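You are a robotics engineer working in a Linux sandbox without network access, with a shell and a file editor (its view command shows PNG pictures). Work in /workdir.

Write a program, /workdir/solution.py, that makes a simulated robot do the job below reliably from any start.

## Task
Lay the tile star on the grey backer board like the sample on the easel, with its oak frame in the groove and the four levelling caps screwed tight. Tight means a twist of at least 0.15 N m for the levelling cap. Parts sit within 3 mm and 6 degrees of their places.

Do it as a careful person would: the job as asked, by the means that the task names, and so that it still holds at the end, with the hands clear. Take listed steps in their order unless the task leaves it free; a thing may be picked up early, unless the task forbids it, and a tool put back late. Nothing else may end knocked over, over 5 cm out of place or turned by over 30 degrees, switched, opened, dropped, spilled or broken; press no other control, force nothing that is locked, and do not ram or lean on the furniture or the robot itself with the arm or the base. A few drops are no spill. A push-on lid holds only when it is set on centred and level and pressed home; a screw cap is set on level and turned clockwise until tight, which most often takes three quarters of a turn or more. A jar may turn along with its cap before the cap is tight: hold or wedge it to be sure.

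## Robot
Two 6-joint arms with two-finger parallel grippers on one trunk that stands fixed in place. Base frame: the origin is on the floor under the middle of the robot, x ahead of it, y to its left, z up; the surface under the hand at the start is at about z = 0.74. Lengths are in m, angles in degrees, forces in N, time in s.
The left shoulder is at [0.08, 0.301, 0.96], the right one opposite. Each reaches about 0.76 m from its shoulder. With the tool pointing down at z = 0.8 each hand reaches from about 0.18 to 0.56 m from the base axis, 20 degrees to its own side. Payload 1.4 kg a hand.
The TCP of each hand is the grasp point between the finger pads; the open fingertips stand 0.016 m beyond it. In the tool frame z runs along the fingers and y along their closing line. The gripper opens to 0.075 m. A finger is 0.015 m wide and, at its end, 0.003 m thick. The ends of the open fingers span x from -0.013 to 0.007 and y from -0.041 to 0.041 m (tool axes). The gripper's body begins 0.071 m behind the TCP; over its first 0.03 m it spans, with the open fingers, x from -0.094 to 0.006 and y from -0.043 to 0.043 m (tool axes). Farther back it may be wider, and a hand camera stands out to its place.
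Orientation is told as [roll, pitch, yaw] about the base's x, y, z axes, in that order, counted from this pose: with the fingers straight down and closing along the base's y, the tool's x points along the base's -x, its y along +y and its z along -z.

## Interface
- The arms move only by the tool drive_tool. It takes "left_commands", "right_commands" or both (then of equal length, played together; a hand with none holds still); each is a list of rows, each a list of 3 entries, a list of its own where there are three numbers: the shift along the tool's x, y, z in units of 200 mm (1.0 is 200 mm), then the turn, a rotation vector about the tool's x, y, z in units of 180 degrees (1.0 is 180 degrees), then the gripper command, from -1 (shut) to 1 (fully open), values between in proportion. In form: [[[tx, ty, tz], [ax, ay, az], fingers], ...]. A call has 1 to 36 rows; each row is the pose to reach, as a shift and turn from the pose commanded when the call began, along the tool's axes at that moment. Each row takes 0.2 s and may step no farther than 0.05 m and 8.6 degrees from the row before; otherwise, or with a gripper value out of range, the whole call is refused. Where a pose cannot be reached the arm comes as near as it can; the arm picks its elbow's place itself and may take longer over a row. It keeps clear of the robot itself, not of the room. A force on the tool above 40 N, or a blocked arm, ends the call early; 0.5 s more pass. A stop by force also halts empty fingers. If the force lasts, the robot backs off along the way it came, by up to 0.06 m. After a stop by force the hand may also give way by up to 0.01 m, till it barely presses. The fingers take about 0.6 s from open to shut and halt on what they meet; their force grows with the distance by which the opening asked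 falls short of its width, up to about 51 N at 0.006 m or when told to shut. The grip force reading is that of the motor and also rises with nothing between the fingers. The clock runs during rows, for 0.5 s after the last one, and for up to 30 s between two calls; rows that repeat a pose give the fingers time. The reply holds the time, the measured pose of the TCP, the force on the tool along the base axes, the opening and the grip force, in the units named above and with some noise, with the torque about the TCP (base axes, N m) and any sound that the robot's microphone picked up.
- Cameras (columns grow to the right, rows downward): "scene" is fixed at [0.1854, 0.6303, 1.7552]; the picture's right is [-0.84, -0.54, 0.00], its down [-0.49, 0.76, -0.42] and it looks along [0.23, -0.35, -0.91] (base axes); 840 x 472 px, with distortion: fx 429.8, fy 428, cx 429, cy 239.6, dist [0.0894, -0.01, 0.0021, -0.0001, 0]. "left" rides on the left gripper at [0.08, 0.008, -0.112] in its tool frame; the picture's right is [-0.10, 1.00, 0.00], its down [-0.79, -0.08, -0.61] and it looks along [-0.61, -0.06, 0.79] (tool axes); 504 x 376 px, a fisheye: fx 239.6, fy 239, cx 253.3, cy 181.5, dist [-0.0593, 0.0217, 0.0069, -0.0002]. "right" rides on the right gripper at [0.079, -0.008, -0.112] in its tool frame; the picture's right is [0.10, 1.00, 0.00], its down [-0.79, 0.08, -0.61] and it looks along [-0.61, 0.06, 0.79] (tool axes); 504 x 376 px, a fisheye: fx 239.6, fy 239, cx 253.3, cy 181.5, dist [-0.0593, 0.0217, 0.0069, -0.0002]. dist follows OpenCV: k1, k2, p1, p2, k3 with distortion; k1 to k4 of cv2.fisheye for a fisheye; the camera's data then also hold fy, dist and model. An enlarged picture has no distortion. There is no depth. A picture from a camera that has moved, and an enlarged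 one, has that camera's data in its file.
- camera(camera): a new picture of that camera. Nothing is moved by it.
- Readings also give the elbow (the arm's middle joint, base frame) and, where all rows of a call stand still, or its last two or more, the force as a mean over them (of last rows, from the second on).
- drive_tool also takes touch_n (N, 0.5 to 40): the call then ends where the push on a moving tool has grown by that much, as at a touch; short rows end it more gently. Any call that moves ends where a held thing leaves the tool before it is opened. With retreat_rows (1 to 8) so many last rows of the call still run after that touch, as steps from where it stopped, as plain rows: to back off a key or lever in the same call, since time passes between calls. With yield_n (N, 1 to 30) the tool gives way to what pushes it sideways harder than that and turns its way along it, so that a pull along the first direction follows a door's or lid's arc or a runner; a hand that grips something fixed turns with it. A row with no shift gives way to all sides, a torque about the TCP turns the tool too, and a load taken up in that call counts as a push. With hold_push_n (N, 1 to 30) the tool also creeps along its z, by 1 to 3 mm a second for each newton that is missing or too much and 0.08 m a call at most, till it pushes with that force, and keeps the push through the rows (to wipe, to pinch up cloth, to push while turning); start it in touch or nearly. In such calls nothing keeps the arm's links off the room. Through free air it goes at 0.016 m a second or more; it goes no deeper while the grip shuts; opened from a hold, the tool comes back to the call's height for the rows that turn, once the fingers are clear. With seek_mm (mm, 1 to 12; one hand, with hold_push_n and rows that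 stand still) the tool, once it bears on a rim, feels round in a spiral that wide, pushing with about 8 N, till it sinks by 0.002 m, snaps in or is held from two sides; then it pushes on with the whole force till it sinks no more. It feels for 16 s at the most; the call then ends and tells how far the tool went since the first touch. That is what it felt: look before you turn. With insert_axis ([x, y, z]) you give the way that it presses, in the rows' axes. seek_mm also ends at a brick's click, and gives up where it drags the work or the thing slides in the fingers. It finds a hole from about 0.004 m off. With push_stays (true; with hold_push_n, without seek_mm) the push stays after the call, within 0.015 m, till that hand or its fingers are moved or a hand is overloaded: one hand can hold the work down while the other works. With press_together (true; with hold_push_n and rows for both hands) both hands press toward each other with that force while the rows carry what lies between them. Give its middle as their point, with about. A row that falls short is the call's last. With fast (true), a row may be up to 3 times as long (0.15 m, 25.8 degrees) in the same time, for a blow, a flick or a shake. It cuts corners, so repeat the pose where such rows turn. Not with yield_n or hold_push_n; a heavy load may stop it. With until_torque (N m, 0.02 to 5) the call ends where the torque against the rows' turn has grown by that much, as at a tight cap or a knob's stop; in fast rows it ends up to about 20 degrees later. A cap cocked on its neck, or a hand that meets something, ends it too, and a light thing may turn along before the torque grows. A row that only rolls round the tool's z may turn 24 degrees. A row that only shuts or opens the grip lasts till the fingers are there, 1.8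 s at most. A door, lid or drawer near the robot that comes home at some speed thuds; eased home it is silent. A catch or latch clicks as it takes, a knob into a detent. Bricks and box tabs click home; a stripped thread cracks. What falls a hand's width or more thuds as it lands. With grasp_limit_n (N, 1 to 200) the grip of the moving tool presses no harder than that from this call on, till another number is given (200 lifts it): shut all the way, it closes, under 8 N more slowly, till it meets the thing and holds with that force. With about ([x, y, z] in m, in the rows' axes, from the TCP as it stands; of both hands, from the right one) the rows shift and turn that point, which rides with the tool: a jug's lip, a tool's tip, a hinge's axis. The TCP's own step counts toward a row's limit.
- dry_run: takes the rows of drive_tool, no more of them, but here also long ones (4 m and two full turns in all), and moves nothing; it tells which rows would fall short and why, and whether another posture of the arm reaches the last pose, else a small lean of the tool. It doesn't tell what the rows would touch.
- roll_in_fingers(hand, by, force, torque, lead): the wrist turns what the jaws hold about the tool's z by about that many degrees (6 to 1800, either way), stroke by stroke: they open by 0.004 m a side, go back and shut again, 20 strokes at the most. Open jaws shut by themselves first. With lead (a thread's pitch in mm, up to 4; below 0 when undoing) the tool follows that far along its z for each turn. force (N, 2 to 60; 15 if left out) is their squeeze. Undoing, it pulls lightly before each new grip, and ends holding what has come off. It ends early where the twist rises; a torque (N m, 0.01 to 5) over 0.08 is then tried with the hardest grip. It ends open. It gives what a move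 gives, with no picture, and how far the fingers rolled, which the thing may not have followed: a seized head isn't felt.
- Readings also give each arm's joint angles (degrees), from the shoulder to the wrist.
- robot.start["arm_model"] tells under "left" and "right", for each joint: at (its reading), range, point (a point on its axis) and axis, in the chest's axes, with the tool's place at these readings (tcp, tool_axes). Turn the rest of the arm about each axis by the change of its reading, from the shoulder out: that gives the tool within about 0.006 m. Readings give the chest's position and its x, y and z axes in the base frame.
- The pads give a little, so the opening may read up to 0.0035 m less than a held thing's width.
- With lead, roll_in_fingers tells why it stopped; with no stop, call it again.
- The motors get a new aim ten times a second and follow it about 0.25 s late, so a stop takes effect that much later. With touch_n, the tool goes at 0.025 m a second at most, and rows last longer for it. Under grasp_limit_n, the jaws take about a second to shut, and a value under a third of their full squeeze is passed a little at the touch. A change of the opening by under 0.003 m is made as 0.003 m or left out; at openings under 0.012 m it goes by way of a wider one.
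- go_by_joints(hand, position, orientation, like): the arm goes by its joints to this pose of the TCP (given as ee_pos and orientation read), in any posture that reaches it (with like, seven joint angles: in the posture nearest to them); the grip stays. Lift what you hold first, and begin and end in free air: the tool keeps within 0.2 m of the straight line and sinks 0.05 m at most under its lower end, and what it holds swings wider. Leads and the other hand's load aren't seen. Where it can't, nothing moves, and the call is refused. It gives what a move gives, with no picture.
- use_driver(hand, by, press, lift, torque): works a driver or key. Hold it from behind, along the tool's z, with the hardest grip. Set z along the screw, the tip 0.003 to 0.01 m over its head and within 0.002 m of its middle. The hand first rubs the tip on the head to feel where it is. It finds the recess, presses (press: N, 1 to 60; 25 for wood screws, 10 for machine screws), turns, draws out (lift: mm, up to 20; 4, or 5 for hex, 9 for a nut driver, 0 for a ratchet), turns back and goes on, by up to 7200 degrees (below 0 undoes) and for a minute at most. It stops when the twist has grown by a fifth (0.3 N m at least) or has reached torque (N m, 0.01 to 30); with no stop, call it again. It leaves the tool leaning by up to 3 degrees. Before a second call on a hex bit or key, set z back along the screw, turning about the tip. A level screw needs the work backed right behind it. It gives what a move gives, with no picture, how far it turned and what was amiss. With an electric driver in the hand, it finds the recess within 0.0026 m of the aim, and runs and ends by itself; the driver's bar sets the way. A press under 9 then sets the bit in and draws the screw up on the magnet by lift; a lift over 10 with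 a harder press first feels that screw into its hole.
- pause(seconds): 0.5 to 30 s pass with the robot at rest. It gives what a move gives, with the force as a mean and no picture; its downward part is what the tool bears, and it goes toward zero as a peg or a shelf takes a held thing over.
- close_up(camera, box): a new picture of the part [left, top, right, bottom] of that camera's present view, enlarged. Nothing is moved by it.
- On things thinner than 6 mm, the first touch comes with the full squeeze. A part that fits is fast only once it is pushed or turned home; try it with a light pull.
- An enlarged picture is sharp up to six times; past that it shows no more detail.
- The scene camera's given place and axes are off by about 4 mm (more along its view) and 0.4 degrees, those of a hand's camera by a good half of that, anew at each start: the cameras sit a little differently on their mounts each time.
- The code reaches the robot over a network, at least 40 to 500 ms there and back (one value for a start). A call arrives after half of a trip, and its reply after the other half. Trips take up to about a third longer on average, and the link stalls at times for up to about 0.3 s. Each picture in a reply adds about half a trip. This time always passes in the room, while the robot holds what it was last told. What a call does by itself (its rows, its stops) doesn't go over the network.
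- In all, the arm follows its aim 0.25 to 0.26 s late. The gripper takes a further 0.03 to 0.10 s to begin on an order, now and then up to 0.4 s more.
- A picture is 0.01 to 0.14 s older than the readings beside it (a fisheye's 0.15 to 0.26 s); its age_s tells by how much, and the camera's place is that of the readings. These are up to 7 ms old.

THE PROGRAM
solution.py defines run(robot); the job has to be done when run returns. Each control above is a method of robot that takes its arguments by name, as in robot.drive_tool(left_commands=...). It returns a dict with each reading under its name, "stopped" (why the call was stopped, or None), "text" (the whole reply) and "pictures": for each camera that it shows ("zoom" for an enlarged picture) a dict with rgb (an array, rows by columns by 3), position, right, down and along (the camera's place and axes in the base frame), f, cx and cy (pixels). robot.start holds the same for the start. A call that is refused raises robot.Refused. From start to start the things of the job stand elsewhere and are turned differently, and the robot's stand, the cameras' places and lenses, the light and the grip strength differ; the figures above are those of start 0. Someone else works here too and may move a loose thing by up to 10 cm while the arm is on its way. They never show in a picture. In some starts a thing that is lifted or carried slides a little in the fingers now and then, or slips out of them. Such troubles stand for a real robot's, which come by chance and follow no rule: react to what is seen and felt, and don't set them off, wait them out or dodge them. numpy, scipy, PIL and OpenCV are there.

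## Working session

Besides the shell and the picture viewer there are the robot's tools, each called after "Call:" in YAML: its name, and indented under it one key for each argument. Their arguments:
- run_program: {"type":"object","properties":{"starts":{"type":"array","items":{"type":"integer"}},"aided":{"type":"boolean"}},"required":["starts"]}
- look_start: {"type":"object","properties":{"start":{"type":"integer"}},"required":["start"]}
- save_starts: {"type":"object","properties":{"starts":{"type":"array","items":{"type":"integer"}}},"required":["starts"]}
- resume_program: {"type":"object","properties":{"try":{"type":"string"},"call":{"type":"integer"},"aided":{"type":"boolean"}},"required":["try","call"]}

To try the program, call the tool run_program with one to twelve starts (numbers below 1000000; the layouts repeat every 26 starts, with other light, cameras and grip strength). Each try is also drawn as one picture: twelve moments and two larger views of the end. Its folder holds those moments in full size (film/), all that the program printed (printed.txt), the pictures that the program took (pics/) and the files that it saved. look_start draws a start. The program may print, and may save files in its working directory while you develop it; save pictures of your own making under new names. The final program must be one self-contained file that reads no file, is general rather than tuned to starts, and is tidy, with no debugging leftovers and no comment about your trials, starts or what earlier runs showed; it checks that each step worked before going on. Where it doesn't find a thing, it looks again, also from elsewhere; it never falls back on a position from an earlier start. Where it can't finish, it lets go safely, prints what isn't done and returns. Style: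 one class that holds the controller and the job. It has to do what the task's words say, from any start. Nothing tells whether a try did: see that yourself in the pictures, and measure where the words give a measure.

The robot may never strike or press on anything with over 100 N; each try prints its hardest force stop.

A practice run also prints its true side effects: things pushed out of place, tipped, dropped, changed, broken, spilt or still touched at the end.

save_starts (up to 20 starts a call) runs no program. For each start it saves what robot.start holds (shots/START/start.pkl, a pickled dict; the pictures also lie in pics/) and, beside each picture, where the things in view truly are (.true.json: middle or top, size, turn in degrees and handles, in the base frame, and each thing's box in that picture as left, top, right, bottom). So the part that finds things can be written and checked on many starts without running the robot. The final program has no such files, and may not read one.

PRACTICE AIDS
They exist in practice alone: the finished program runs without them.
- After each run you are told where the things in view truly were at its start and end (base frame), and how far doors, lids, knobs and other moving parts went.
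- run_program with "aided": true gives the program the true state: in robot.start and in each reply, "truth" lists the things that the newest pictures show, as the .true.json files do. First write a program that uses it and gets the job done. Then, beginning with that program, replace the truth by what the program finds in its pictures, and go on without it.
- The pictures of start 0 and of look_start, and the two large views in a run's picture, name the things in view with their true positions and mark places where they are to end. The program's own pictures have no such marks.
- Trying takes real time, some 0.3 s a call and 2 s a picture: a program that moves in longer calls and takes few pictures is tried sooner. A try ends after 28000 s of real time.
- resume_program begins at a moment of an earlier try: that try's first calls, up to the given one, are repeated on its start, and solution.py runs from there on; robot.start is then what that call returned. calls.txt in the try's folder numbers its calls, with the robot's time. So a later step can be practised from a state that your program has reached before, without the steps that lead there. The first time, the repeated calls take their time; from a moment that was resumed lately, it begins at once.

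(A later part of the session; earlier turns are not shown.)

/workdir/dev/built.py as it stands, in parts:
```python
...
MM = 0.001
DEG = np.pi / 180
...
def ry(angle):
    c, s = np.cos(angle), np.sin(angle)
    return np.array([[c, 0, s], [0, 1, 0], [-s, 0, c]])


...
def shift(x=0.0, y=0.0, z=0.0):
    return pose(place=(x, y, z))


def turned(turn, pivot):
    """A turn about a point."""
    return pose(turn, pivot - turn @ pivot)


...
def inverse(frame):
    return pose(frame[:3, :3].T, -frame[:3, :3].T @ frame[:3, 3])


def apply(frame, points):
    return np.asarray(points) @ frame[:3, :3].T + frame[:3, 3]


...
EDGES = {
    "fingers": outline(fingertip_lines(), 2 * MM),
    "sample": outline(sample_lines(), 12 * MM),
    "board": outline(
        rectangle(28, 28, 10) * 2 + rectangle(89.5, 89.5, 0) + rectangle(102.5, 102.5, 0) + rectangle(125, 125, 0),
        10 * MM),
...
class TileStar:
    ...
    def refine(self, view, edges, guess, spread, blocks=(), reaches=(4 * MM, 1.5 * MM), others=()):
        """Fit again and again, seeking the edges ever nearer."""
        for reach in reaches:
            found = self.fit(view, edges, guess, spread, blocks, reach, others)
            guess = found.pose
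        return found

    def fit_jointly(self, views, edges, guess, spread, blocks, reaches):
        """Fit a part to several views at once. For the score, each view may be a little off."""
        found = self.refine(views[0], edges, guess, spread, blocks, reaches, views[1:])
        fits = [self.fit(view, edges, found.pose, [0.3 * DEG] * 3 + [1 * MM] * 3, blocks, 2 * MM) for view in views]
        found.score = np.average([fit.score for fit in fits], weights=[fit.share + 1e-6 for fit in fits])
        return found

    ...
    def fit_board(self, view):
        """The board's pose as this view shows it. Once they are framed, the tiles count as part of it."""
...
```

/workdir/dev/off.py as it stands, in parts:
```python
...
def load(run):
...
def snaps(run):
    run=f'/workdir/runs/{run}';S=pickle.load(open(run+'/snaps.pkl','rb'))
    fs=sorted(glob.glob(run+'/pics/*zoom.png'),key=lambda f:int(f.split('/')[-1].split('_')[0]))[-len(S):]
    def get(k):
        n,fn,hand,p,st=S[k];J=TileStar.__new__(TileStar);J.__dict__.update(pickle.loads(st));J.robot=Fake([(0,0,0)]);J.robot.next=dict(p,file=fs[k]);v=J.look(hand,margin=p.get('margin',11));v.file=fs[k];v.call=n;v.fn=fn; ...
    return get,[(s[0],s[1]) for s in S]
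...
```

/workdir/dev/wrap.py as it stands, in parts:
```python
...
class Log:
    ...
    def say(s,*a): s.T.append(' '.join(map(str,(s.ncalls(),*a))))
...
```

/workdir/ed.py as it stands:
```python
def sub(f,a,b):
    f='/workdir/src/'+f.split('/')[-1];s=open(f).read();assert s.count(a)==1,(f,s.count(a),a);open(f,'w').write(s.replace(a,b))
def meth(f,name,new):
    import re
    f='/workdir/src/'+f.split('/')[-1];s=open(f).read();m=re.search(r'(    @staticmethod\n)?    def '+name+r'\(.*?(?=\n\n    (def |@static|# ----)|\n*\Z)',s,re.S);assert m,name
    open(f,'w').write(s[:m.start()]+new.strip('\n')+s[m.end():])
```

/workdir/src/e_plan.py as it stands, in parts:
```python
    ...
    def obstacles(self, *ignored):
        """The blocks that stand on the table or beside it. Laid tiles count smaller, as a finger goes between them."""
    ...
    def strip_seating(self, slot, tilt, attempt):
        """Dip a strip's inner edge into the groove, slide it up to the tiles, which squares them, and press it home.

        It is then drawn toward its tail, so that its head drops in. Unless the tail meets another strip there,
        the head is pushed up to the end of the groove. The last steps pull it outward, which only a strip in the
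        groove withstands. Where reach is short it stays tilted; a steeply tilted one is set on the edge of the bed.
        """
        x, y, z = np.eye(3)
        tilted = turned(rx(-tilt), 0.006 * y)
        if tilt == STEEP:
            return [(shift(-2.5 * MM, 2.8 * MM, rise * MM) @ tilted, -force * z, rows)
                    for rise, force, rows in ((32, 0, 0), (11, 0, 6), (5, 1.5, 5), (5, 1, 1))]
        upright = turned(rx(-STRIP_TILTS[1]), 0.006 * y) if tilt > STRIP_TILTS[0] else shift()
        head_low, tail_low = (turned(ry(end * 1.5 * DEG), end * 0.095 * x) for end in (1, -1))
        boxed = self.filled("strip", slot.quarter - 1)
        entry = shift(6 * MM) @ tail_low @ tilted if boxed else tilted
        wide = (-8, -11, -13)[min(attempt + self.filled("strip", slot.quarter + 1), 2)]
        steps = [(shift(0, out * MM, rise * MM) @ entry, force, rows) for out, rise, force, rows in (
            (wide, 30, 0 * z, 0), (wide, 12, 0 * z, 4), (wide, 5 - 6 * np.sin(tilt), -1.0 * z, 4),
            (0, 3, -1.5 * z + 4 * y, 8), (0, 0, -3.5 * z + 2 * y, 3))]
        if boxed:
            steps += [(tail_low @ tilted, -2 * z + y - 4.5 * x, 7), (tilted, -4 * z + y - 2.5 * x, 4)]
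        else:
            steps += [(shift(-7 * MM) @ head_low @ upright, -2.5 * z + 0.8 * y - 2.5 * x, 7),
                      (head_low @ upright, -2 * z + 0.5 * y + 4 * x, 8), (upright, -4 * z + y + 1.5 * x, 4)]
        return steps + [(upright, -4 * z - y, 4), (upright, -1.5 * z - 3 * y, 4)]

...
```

View /workdir/v/a.png

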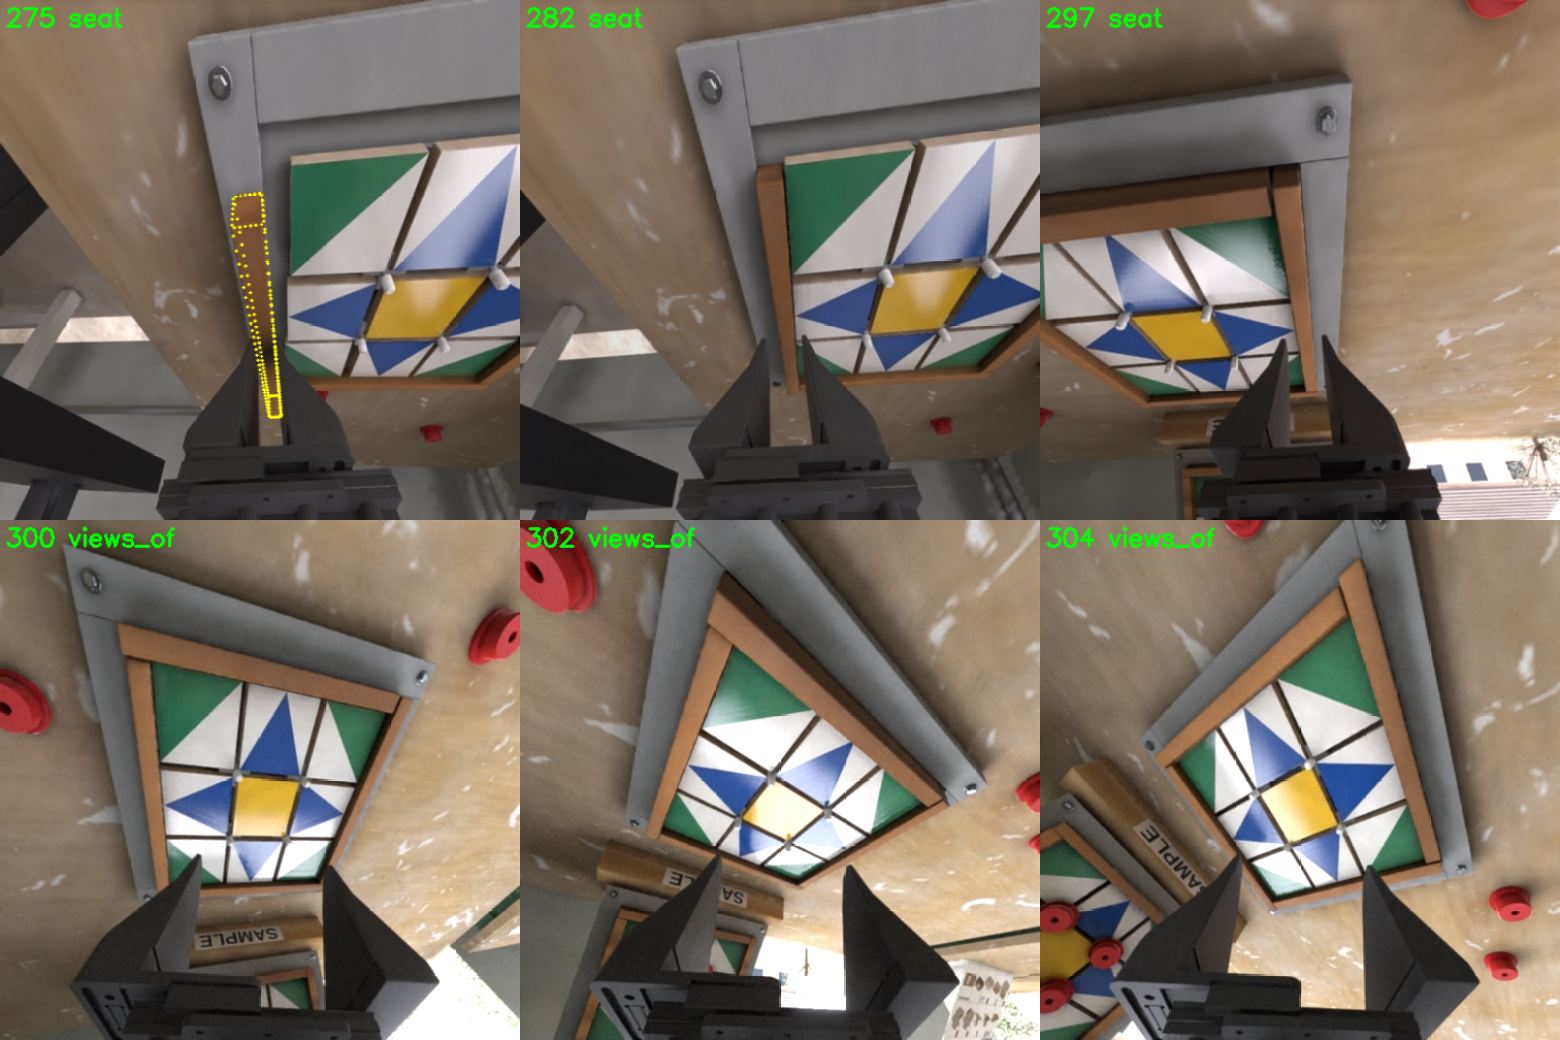

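```bash
cd /workdir && export OMP_NUM_THREADS=1 && cat > /tmp/p1.py <<'P'
from ed import *
sub('e_plan.py','''                      (head_low @ upright, -2 * z + 0.5 * y + 4 * x, 8), (upright, -4 * z + y + 1.5 * x, 4)]''',
'''                      (head_low @ upright, -2 * z + 0.5 * y + 4 * x, 8), (head_low @ upright, -3 * z + y - 0.5 * x, 4),
                      (upright, -4 * z + y - 0.5 * x, 4)]''')
P
PYTHONPATH=. python3 /tmp/p1.py && cat > t92.py <<'P'
from dev.off import *
runs=sorted(glob.glob('runs/05[134]_start*/say.txt'))+['runs/046_start11/say.txt']
runs=runs[int(sys.argv[1])::2];out=[]
for f in runs:
    run=f.split('/')[1];get,idx=snaps(run)
    calls=[int(l.split()[0]) for l in open(f) if ' INSPECT 3' in l]
    for c in calls[-2:]:
        ks=[k for k,(n,fn) in enumerate(idx) if c-6<n<=c and fn=='views_of'][-3:]
        if len(ks)<3: continue
        V=[]
        for k in ks:
            J,v=get(k);J.__dict__.setdefault('slack',0.);v.correction=J.board@inverse(J.fit_board(v));V.append(v)
        for slot in J.slots:
            if slot.kind!='strip' or not slot.part: continue
            edges,blocks,due=EDGES['strip'],J.obstacles(slot.part),J.board@slot.frame
            spread=np.r_[np.array([1,2,3])*DEG,np.array([4,4,3])*MM]
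            t=J.fit_jointly(V,edges,due,spread,blocks,(4*MM,3*MM,2.5*MM));o=inverse(due)@t.pose
            head,tail=apply(o,[[.095,0,.024],[-.095,0,.024]])[:,2]/MM-24
            tight=np.r_[1*DEG,.05*DEG,.3*DEG,1.5*MM,.7*MM,.1*MM]
            B=due@shift(2.5*MM)@turned(ry(-1.5*DEG),np.array([-.095,0,0]))
            a,b=(J.refine(V[0],edges,g,tight,blocks,(3*MM,2*MM),V[1:]) for g in (due,B))
            a2,b2=(J.fit_jointly(V,edges,g,tight,blocks,(3*MM,2*MM)) for g in (due,B))
            out.append((run,c,slot.quarter,round(t.share,2),round(t.score,2),round(head,1),round(tail,1),round(o[0,3]/MM,1),round(a.score,3),round(b.score-a.score,3),round(b2.score-a2.score,3),round((inverse(due)@b.pose)[0,3]/MM,1)))
pickle.dump(out,open(f'v/rim{sys.argv[1]}.pkl','wb'))
P
(python3 t92.py 0 & python3 t92.py 1; wait) 2>&1 | tail -5; cat > t93.py <<'P'
import pickle,numpy as np
R=sum((pickle.load(open(f'/workdir/v/rim{k}.pkl','rb')) for k in(0,1)),[]);print(len(R))
R=[tuple(float(x) if not isinstance(x,str) else x for x in r) for r in R]
for name,key in(('b-a',lambda r:-r[9]),('head-tail',lambda r:r[6]-r[5])):
    print(name);[print(' ',r) for r in sorted(R,key=key)[:12]]
P
python3 t93.py
```

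```text
180
b-a
  ('054_start36', 562.0, 2.0, 0.97, 0.92, 5.2, 0.0, 1.7, 0.765, 0.131, 0.003, 1.7)
  ('054_start36', 304.0, 2.0, 0.97, 0.92, 5.2, -0.1, 1.7, 0.771, 0.127, 0.003, 1.7)
  ('051_start31', 304.0, 0.0, 0.61, 0.64, -3.6, 4.4, -3.5, 0.633, 0.096, 0.104, -2.0)
  ('053_start31', 214.0, 0.0, 0.6, 0.5, -2.0, 7.3, -4.4, 0.468, 0.048, 0.05, -3.0)
  ('053_start32', 1085.0, 1.0, 0.94, 0.9, 1.7, -1.1, 0.3, 0.886, -0.026, -0.021, 1.0)
  ('051_start39', 620.0, 0.0, 0.6, 0.77, 1.1, 1.9, 0.8, 0.76, -0.03, -0.028, 0.7)
  ('051_start30', 300.0, 3.0, 0.78, 0.81, -0.0, 1.2, 0.2, 0.788, -0.031, -0.043, 1.3)
  ('053_start32', 713.0, 1.0, 0.89, 0.91, 0.3, -1.2, -0.1, 0.891, -0.032, -0.022, 0.9)
  ('051_start30', 323.0, 3.0, 0.73, 0.83, -0.2, 1.1, 0.4, 0.803, -0.032, -0.037, 1.5)
  ('051_start40', 653.0, 1.0, 0.62, 0.86, 2.6, -0.8, 0.0, 0.868, -0.035, -0.046, 0.6)
  ('053_start43', 277.0, 1.0, 0.88, 0.86, 0.3, -1.6, -1.1, 0.827, -0.038, -0.048, 0.7)
  ('054_start42', 573.0, 1.0, 0.98, 0.89, 2.6, 0.0, 0.2, 0.884, -0.044, -0.039, 0.7)
head-tail
  ('054_start57', 831.0, 1.0, 0.65, 0.87, 3.6, -6.3, 0.8, 0.876, -0.061, -0.068, 0.8)
  ('054_start57', 466.0, 1.0, 0.65, 0.87, 3.7, -5.8, 0.9, 0.878, -0.061, -0.065, 0.9)
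  ('046_start11', 666.0, 3.0, 0.76, 0.79, 6.2, 0.1, -0.7, 0.753, -0.064, -0.014, 7.4)
  ('054_start36', 304.0, 2.0, 0.97, 0.92, 5.2, -0.1, 1.7, 0.771, 0.127, 0.003, 1.7)
  ('054_start36', 562.0, 2.0, 0.97, 0.92, 5.2, 0.0, 1.7, 0.765, 0.131, 0.003, 1.7)
  ('051_start40', 653.0, 0.0, 0.53, 0.86, 2.4, -1.7, -1.4, 0.859, -0.082, -0.045, 1.2)
  ('051_start40', 331.0, 0.0, 0.55, 0.85, 2.9, -0.8, -1.2, 0.854, -0.078, -0.063, 1.6)
  ('051_start40', 653.0, 1.0, 0.62, 0.86, 2.6, -0.8, 0.0, 0.868, -0.035, -0.046, 0.6)
  ('051_start21', 602.0, 1.0, 0.61, 0.85, 1.5, -1.7, -0.3, 0.865, -0.101, -0.058, 0.1)
  ('054_start36', 304.0, 1.0, 0.61, 0.89, 1.7, -1.5, 0.2, 0.884, -0.052, -0.019, 1.0)
  ('046_start11', 666.0, 0.0, 0.55, 0.79, -0.4, -3.6, 0.0, 0.778, -0.079, -0.07, 0.3)
  ('053_start30', 369.0, 0.0, 0.55, 0.82, 0.9, -2.1, -0.6, 0.809, -0.068, -0.033, -0.4)
```

```bash
cd /workdir; cat build.sh; grep -n "def is_laid" -A48 src/c_see.py
```

```text
#!/bin/bash
# build.sh [experiment]: final program (lines marked DEV are left out), or program + dev wrapper + experiment
cd /workdir
if [ -z "$1" ]; then cat src/[a-z]_*.py | grep -v '# DEV$' > solution.py; else cat src/[a-y]_*.py dev/wrap.py "$@" > solution.py; fi
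python3 -m py_compile solution.py
616:    def is_laid(self, views, slot):
617-        """Whether the views show a part in a slot, as far as they show that slot.
618-
619-        A tile's glaze mirrors the strips beside it, so its edges there do not count.
620-        It takes several views to tell that a part lies tilted, like a strip with its head on the end of the groove.
621-        """
622-        kind, edges, blocks = slot.kind, EDGES[slot.kind], self.obstacles(slot.part)
623-        due = self.board @ slot.frame @ shift(z=THREAD * (kind == "cap"))
624-        if kind in TILES:
625-            strips = [part_block("strip", each.part.pose) for each in self.slots if each.kind == "strip" and each.part]
626-            edges = edges[gaps(apply(due, edges[:, 0]), strips) > 2.5 * MM]
627-        spread = np.r_[0.1 * DEG, 0.1 * DEG, 2 * DEG, LEEWAY[kind] * [0.3, 0.3, 0.03]]
628-        guesses = {tuple(OUTWARD[kind] * way * 6 * MM) for way in product((0, 1), repeat=3)}
629-        level = max((self.fit_jointly(views, edges, due @ shift(*guess), spread, blocks, (4 * MM, 2 * MM))
630-                     for guess in guesses), key=lambda found: found.score)
631-        if kind == "strip" and self.filled(kind, slot.quarter + 1) and not self.filled(kind, slot.quarter - 1):
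632-            level.pose = self.find_ends(views, kind, level.pose, blocks)
633-        self.lies_in(slot, level.pose); self.notes.append(f"{kind[0]}{slot.quarter}:{level.score:.2f}/{level.share:.1f}/" + ",".join(f"{x:.0f}" for x in self.last))  # DEV
634-        if level.share < (0.3 if len(views) > 1 else 0.5):
635-            return True
636-        self.notes[-1] += "!"  # DEV
637-        if level.score < LAID_FIT[kind] or not self.lies_in(slot, level.pose):
638-            return False
639-        if kind not in TILES and not self.colour_fits(views, kind, level.pose, blocks):
640-            return False
641-        if len(views) == 1:
642-            self.notes[-1] = self.notes[-1][:-1]  # DEV
643-            return True
644-        spread = np.r_[np.array([1, 2, 3]) * DEG, np.array([4, 4, 3]) * MM]
645-        guess = level.pose if kind in TILES else due
646-        tilted = self.fit_jointly(views, edges, guess, spread, blocks, (4 * MM, 3 * MM, 2.5 * MM))
647-        rise = apply(inverse(due) @ tilted.pose, FOOTPRINT[kind])[:, 2].max()
648-        self.notes[-1] = self.notes[-1][:-1] + f"/{tilted.score:.2f},{rise / MM:.0f}" + "!" * bool(not (tilted.score < level.score + 0.025 or rise < LEEWAY[kind][2]))  # DEV
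649-        return tilted.score < level.score + 0.025 or rise < LEEWAY[kind][2]
650-
651-    def lay(self, part, slot):
652-        """Count a part as laid in a slot."""
653-        slot.part, slot.turned, part.placed, self.inspected = part, 0.0, True, False
654-        part.pose = self.board @ slot.frame @ shift(z=THREAD * (part.kind == "cap"))
655-
656-    def fit_board(self, view):
657-        """The board's pose as this view shows it. Once they are framed, the tiles count as part of it."""
658-        edges = [EDGES["board"]]
659-        if all(self.filled("strip", quarter) for quarter in range(4)):
660-            edges += [moved_edges(slot.frame, EDGES[slot.kind][::2])
661-                      for slot in self.slots if slot.part and slot.kind in TILES]
662-        found = self.seek(view, np.concatenate(edges), self.board, [0.25 * DEG] * 3 + [2 * MM] * 3,
663-                          self.sight_blocks(view.hand), 0.75)
664-        self.robot.say('board', round(found.score, 2), round(found.share, 2), tw(inverse(self.board) @ found.pose))  # DEV
```

```bash
cd /workdir; cat t93.py; cat ed.py; wc -l src/*
```

```text
import pickle,numpy as np
R=sum((pickle.load(open(f'/workdir/v/rim{k}.pkl','rb')) for k in(0,1)),[]);print(len(R))
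R=[tuple(float(x) if not isinstance(x,str) else x for x in r) for r in R]
for name,key in(('b-a',lambda r:-r[9]),('head-tail',lambda r:r[6]-r[5])):
    print(name);[print(' ',r) for r in sorted(R,key=key)[:12]]
def sub(f,a,b):
    f='/workdir/src/'+f.split('/')[-1];s=open(f).read();assert s.count(a)==1,(f,s.count(a),a);open(f,'w').write(s.replace(a,b))
def meth(f,name,new):
    import re
    f='/workdir/src/'+f.split('/')[-1];s=open(f).read();m=re.search(r'(    @staticmethod\n)?    def '+name+r'\(.*?(?=\n\n    (def |@static|# ----)|\n*\Z)',s,re.S);assert m,name
    open(f,'w').write(s[:m.start()]+new.strip('\n')+s[m.end():])
   233 src/a_head.py
   156 src/b_shapes.py
   665 src/c_see.py
   153 src/d_move.py
   445 src/e_plan.py
    94 src/f_start.py
   321 src/g_hold.py
   194 src/h_job.py
     4 src/z_run.py
  2265 total
```

```bash
cd /workdir; cat t92.py; grep -n "def fit_jointly" -A22 src/c_see.py;  grep -n "def refine" -A50 src/c_see.py; grep -n "def inspect" -A50 src/*.py
```

```text
from dev.off import *
runs=sorted(glob.glob('runs/05[134]_start*/say.txt'))+['runs/046_start11/say.txt']
runs=runs[int(sys.argv[1])::2];out=[]
for f in runs:
    run=f.split('/')[1];get,idx=snaps(run)
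    calls=[int(l.split()[0]) for l in open(f) if ' INSPECT 3' in l]
    for c in calls[-2:]:
        ks=[k for k,(n,fn) in enumerate(idx) if c-6<n<=c and fn=='views_of'][-3:]
        if len(ks)<3: continue
        V=[]
        for k in ks:
            J,v=get(k);J.__dict__.setdefault('slack',0.);v.correction=J.board@inverse(J.fit_board(v));V.append(v)
        for slot in J.slots:
            if slot.kind!='strip' or not slot.part: continue
            edges,blocks,due=EDGES['strip'],J.obstacles(slot.part),J.board@slot.frame
            spread=np.r_[np.array([1,2,3])*DEG,np.array([4,4,3])*MM]
            t=J.fit_jointly(V,edges,due,spread,blocks,(4*MM,3*MM,2.5*MM));o=inverse(due)@t.pose
            head,tail=apply(o,[[.095,0,.024],[-.095,0,.024]])[:,2]/MM-24
            tight=np.r_[1*DEG,.05*DEG,.3*DEG,1.5*MM,.7*MM,.1*MM]
            B=due@shift(2.5*MM)@turned(ry(-1.5*DEG),np.array([-.095,0,0]))
            a,b=(J.refine(V[0],edges,g,tight,blocks,(3*MM,2*MM),V[1:]) for g in (due,B))
            a2,b2=(J.fit_jointly(V,edges,g,tight,blocks,(3*MM,2*MM)) for g in (due,B))
            out.append((run,c,slot.quarter,round(t.share,2),round(t.score,2),round(head,1),round(tail,1),round(o[0,3]/MM,1),round(a.score,3),round(b.score-a.score,3),round(b2.score-a2.score,3),round((inverse(due)@b.pose)[0,3]/MM,1)))
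pickle.dump(out,open(f'v/rim{sys.argv[1]}.pkl','wb'))
174:    def fit_jointly(self, views, edges, guess, spread, blocks, reaches):
175-        """Fit a part to several views at once. For the score, each view may be a little off."""
176-        found = self.refine(views[0], edges, guess, spread, blocks, reaches, views[1:])
177-        fits = [self.fit(view, edges, found.pose, [0.3 * DEG] * 3 + [1 * MM] * 3, blocks, 2 * MM) for view in views]
178-        found.score = np.average([fit.score for fit in fits], weights=[fit.share + 1e-6 for fit in fits])
179-        return found
180-
181-    @staticmethod
182-    def edge_peaks(view, pixels, along, across, reach):
183-        """The places and strengths (0 to 1) of the picture's edges on short lines across the given pixels."""
184-        steps = np.arange(-np.ceil(reach) - 1, np.ceil(reach) + 1.1, 0.5)
185-        lines = pixels[:, None] + across[:, None] * steps[:, None]
186-        colours = sum(cv2.remap(view.rgb, (lines + along[:, None] * k).astype(np.float32), None, cv2.INTER_LINEAR,
187-                                borderMode=cv2.BORDER_REPLICATE) for k in range(-3, 4)) / 7
188-        change = np.linalg.norm(colours[:, 2:] - colours[:, :-2], axis=2)
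189-        before, here, after = change[:, :-2], change[:, 1:-1], change[:, 2:]
190-        peak = (here > before) & (here >= after)
191-        offsets = steps[2:-2] + 0.25 * (after - before) / np.maximum(2 * here - before - after, 1e-6) * peak
192-        return offsets, peak * here**2 / (here**2 + 5.0**2)
193-
194-    def plan_view(self, view, plane, half, cell=2 * MM, blocks=()):
195-        """The picture as if taken square on a plane: its colours, where they hold, and each cell's place."""
196-        steps, camera = np.arange(-half, half, cell), self.camera_of(view)
167:    def refine(self, view, edges, guess, spread, blocks=(), reaches=(4 * MM, 1.5 * MM), others=()):
168-        """Fit again and again, seeking the edges ever nearer."""
169-        for reach in reaches:
170-            found = self.fit(view, edges, guess, spread, blocks, reach, others)
171-            guess = found.pose
172-        return found
173-
174-    def fit_jointly(self, views, edges, guess, spread, blocks, reaches):
175-        """Fit a part to several views at once. For the score, each view may be a little off."""
176-        found = self.refine(views[0], edges, guess, spread, blocks, reaches, views[1:])
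177-        fits = [self.fit(view, edges, found.pose, [0.3 * DEG] * 3 + [1 * MM] * 3, blocks, 2 * MM) for view in views]
178-        found.score = np.average([fit.score for fit in fits], weights=[fit.share + 1e-6 for fit in fits])
179-        return found
180-
181-    @staticmethod
182-    def edge_peaks(view, pixels, along, across, reach):
183-        """The places and strengths (0 to 1) of the picture's edges on short lines across the given pixels."""
184-        steps = np.arange(-np.ceil(reach) - 1, np.ceil(reach) + 1.1, 0.5)
185-        lines = pixels[:, None] + across[:, None] * steps[:, None]
186-        colours = sum(cv2.remap(view.rgb, (lines + along[:, None] * k).astype(np.float32), None, cv2.INTER_LINEAR,
187-                                borderMode=cv2.BORDER_REPLICATE) for k in range(-3, 4)) / 7
188-        change = np.linalg.norm(colours[:, 2:] - colours[:, :-2], axis=2)
189-        before, here, after = change[:, :-2], change[:, 1:-1], change[:, 2:]
190-        peak = (here > before) & (here >= after)
191-        offsets = steps[2:-2] + 0.25 * (after - before) / np.maximum(2 * here - before - after, 1e-6) * peak
192-        return offsets, peak * here**2 / (here**2 + 5.0**2)
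193-
194-    def plan_view(self, view, plane, half, cell=2 * MM, blocks=()):
195-        """The picture as if taken square on a plane: its colours, where they hold, and each cell's place."""
196-        steps, camera = np.arange(-half, half, cell), self.camera_of(view)
197-        places = apply(plane, np.dstack([*np.meshgrid(steps, steps), np.zeros((len(steps),) * 2)]))
198-        local = apply(inverse(camera), places)
199-        pixels = self.project(view, local).astype(np.float32)
200-        valid = (cv2.remap(view.free, pixels, None, cv2.INTER_NEAREST) > 0) & (local[..., 2] > 0.03)
201-        valid &= np.linalg.norm(local, axis=2) < 0.6
202-        valid[valid] = ~hidden(places[valid], camera[:3, 3], blocks)
203-        return SimpleNamespace(rgb=cv2.remap(view.rgb, pixels, None, cv2.INTER_LINEAR), valid=valid,
204-                               places=places, cell=cell, axes=plane[:3, :3])
205-
206-    def table_view(self, view, height, blocks):
207-        """A plan view of all that a camera shows at a height above the table."""
208-        ahead = apply(self.true_chain(view.hand, view.q, view.play)[2], [0, 0, 0.24])
209-        return self.plan_view(view, flat(ahead, TABLE + height, 0.0), 0.32, blocks=blocks)
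210-
211-    @staticmethod
212-    def peaks(scores, apart, floor, count):
213-        """The cells of the highest peaks of a map."""
214-        size = 2 * int(apart) + 1
215-        tops = cv2.dilate(scores.astype(np.float32), np.ones((size, size), np.uint8))
216-        rows, columns = np.nonzero((scores.astype(np.float32) >= tops) & (scores > floor))
217-        cells = []
src/h_job.py:110:    def inspect(self):
src/h_job.py-111-        """Look over the board for parts that are not in their places."""
src/h_job.py-112-        views = self.views_of(self.board[:3, 3], 0.13)
src/h_job.py-113-        if not views:
src/h_job.py-114-            raise Setback("the board cannot be looked at")
src/h_job.py-115-        self.inspected, self.suspect = True, False
src/h_job.py-116-        self.notes = []  # DEV
src/h_job.py-117-        for slot in [slot for slot in self.unclamped() if not self.is_laid(views, slot)]:
src/h_job.py-118-            self.unlay(slot)
src/h_job.py-119-        self.robot.say('INSPECT', len(views), *self.notes)  # DEV
src/h_job.py-120-        if self.missing() and not self.doubts:
src/h_job.py-121-            self.take_stock(views)
src/h_job.py-122-
src/h_job.py-123-    def step(self):
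src/h_job.py-124-        """Do the next thing. Tells whether there was anything left to do."""
src/h_job.py-125-        slots = self.open_slots()
src/h_job.py-126-        holding = [hand for hand, arm in self.arms.items() if arm.held]
src/h_job.py-127-        untight = [slot for slot in self.slots if slot.kind == "cap" and slot.part and not slot.tight]
src/h_job.py-128-        capless = not any(self.filled("cap", quarter) for quarter in range(4))
src/h_job.py-129-        if holding:
src/h_job.py-130-            self.put_aside(holding[0])
src/h_job.py-131-        elif self.doubts:
src/h_job.py-132-            self.search(self.doubts.pop(), 6)
src/h_job.py-133-        elif self.strays():
src/h_job.py-134-            self.put_right(self.strays()[0])
src/h_job.py-135-        elif self.suspect or not self.inspected and not untight and (not slots or slots[0].kind == "cap" and capless):
src/h_job.py-136-            self.inspect()
src/h_job.py-137-        elif untight:
src/h_job.py-138-            self.tighten(untight[0])
src/h_job.py-139-        elif slots:
src/h_job.py-140-            self.fill(slots)
src/h_job.py-141-        else:
src/h_job.py-142-            return False
src/h_job.py-143-        return True
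src/h_job.py-144-
src/h_job.py-145-    def work(self):
src/h_job.py-146-        """Work step by step, and plan anew after each setback."""
src/h_job.py-147-        setbacks = 0
src/h_job.py-148-        for _ in range(150):
src/h_job.py-149-            try:
src/h_job.py-150-                self.robot.keep(self)  # DEV
src/h_job.py-151-                if not self.step():
src/h_job.py-152-                    return
src/h_job.py-153-            except (Setback, self.robot.Refused) as setback:
src/h_job.py-154-                setbacks += 1
src/h_job.py-155-                print(f"Setback: {setback}")
src/h_job.py-156-                if setbacks > 25:
src/h_job.py-157-                    break
src/h_job.py-158-        raise Unfinished("too much went wrong")
src/h_job.py-159-
src/h_job.py-160-    def choose_early_strips(self):
```

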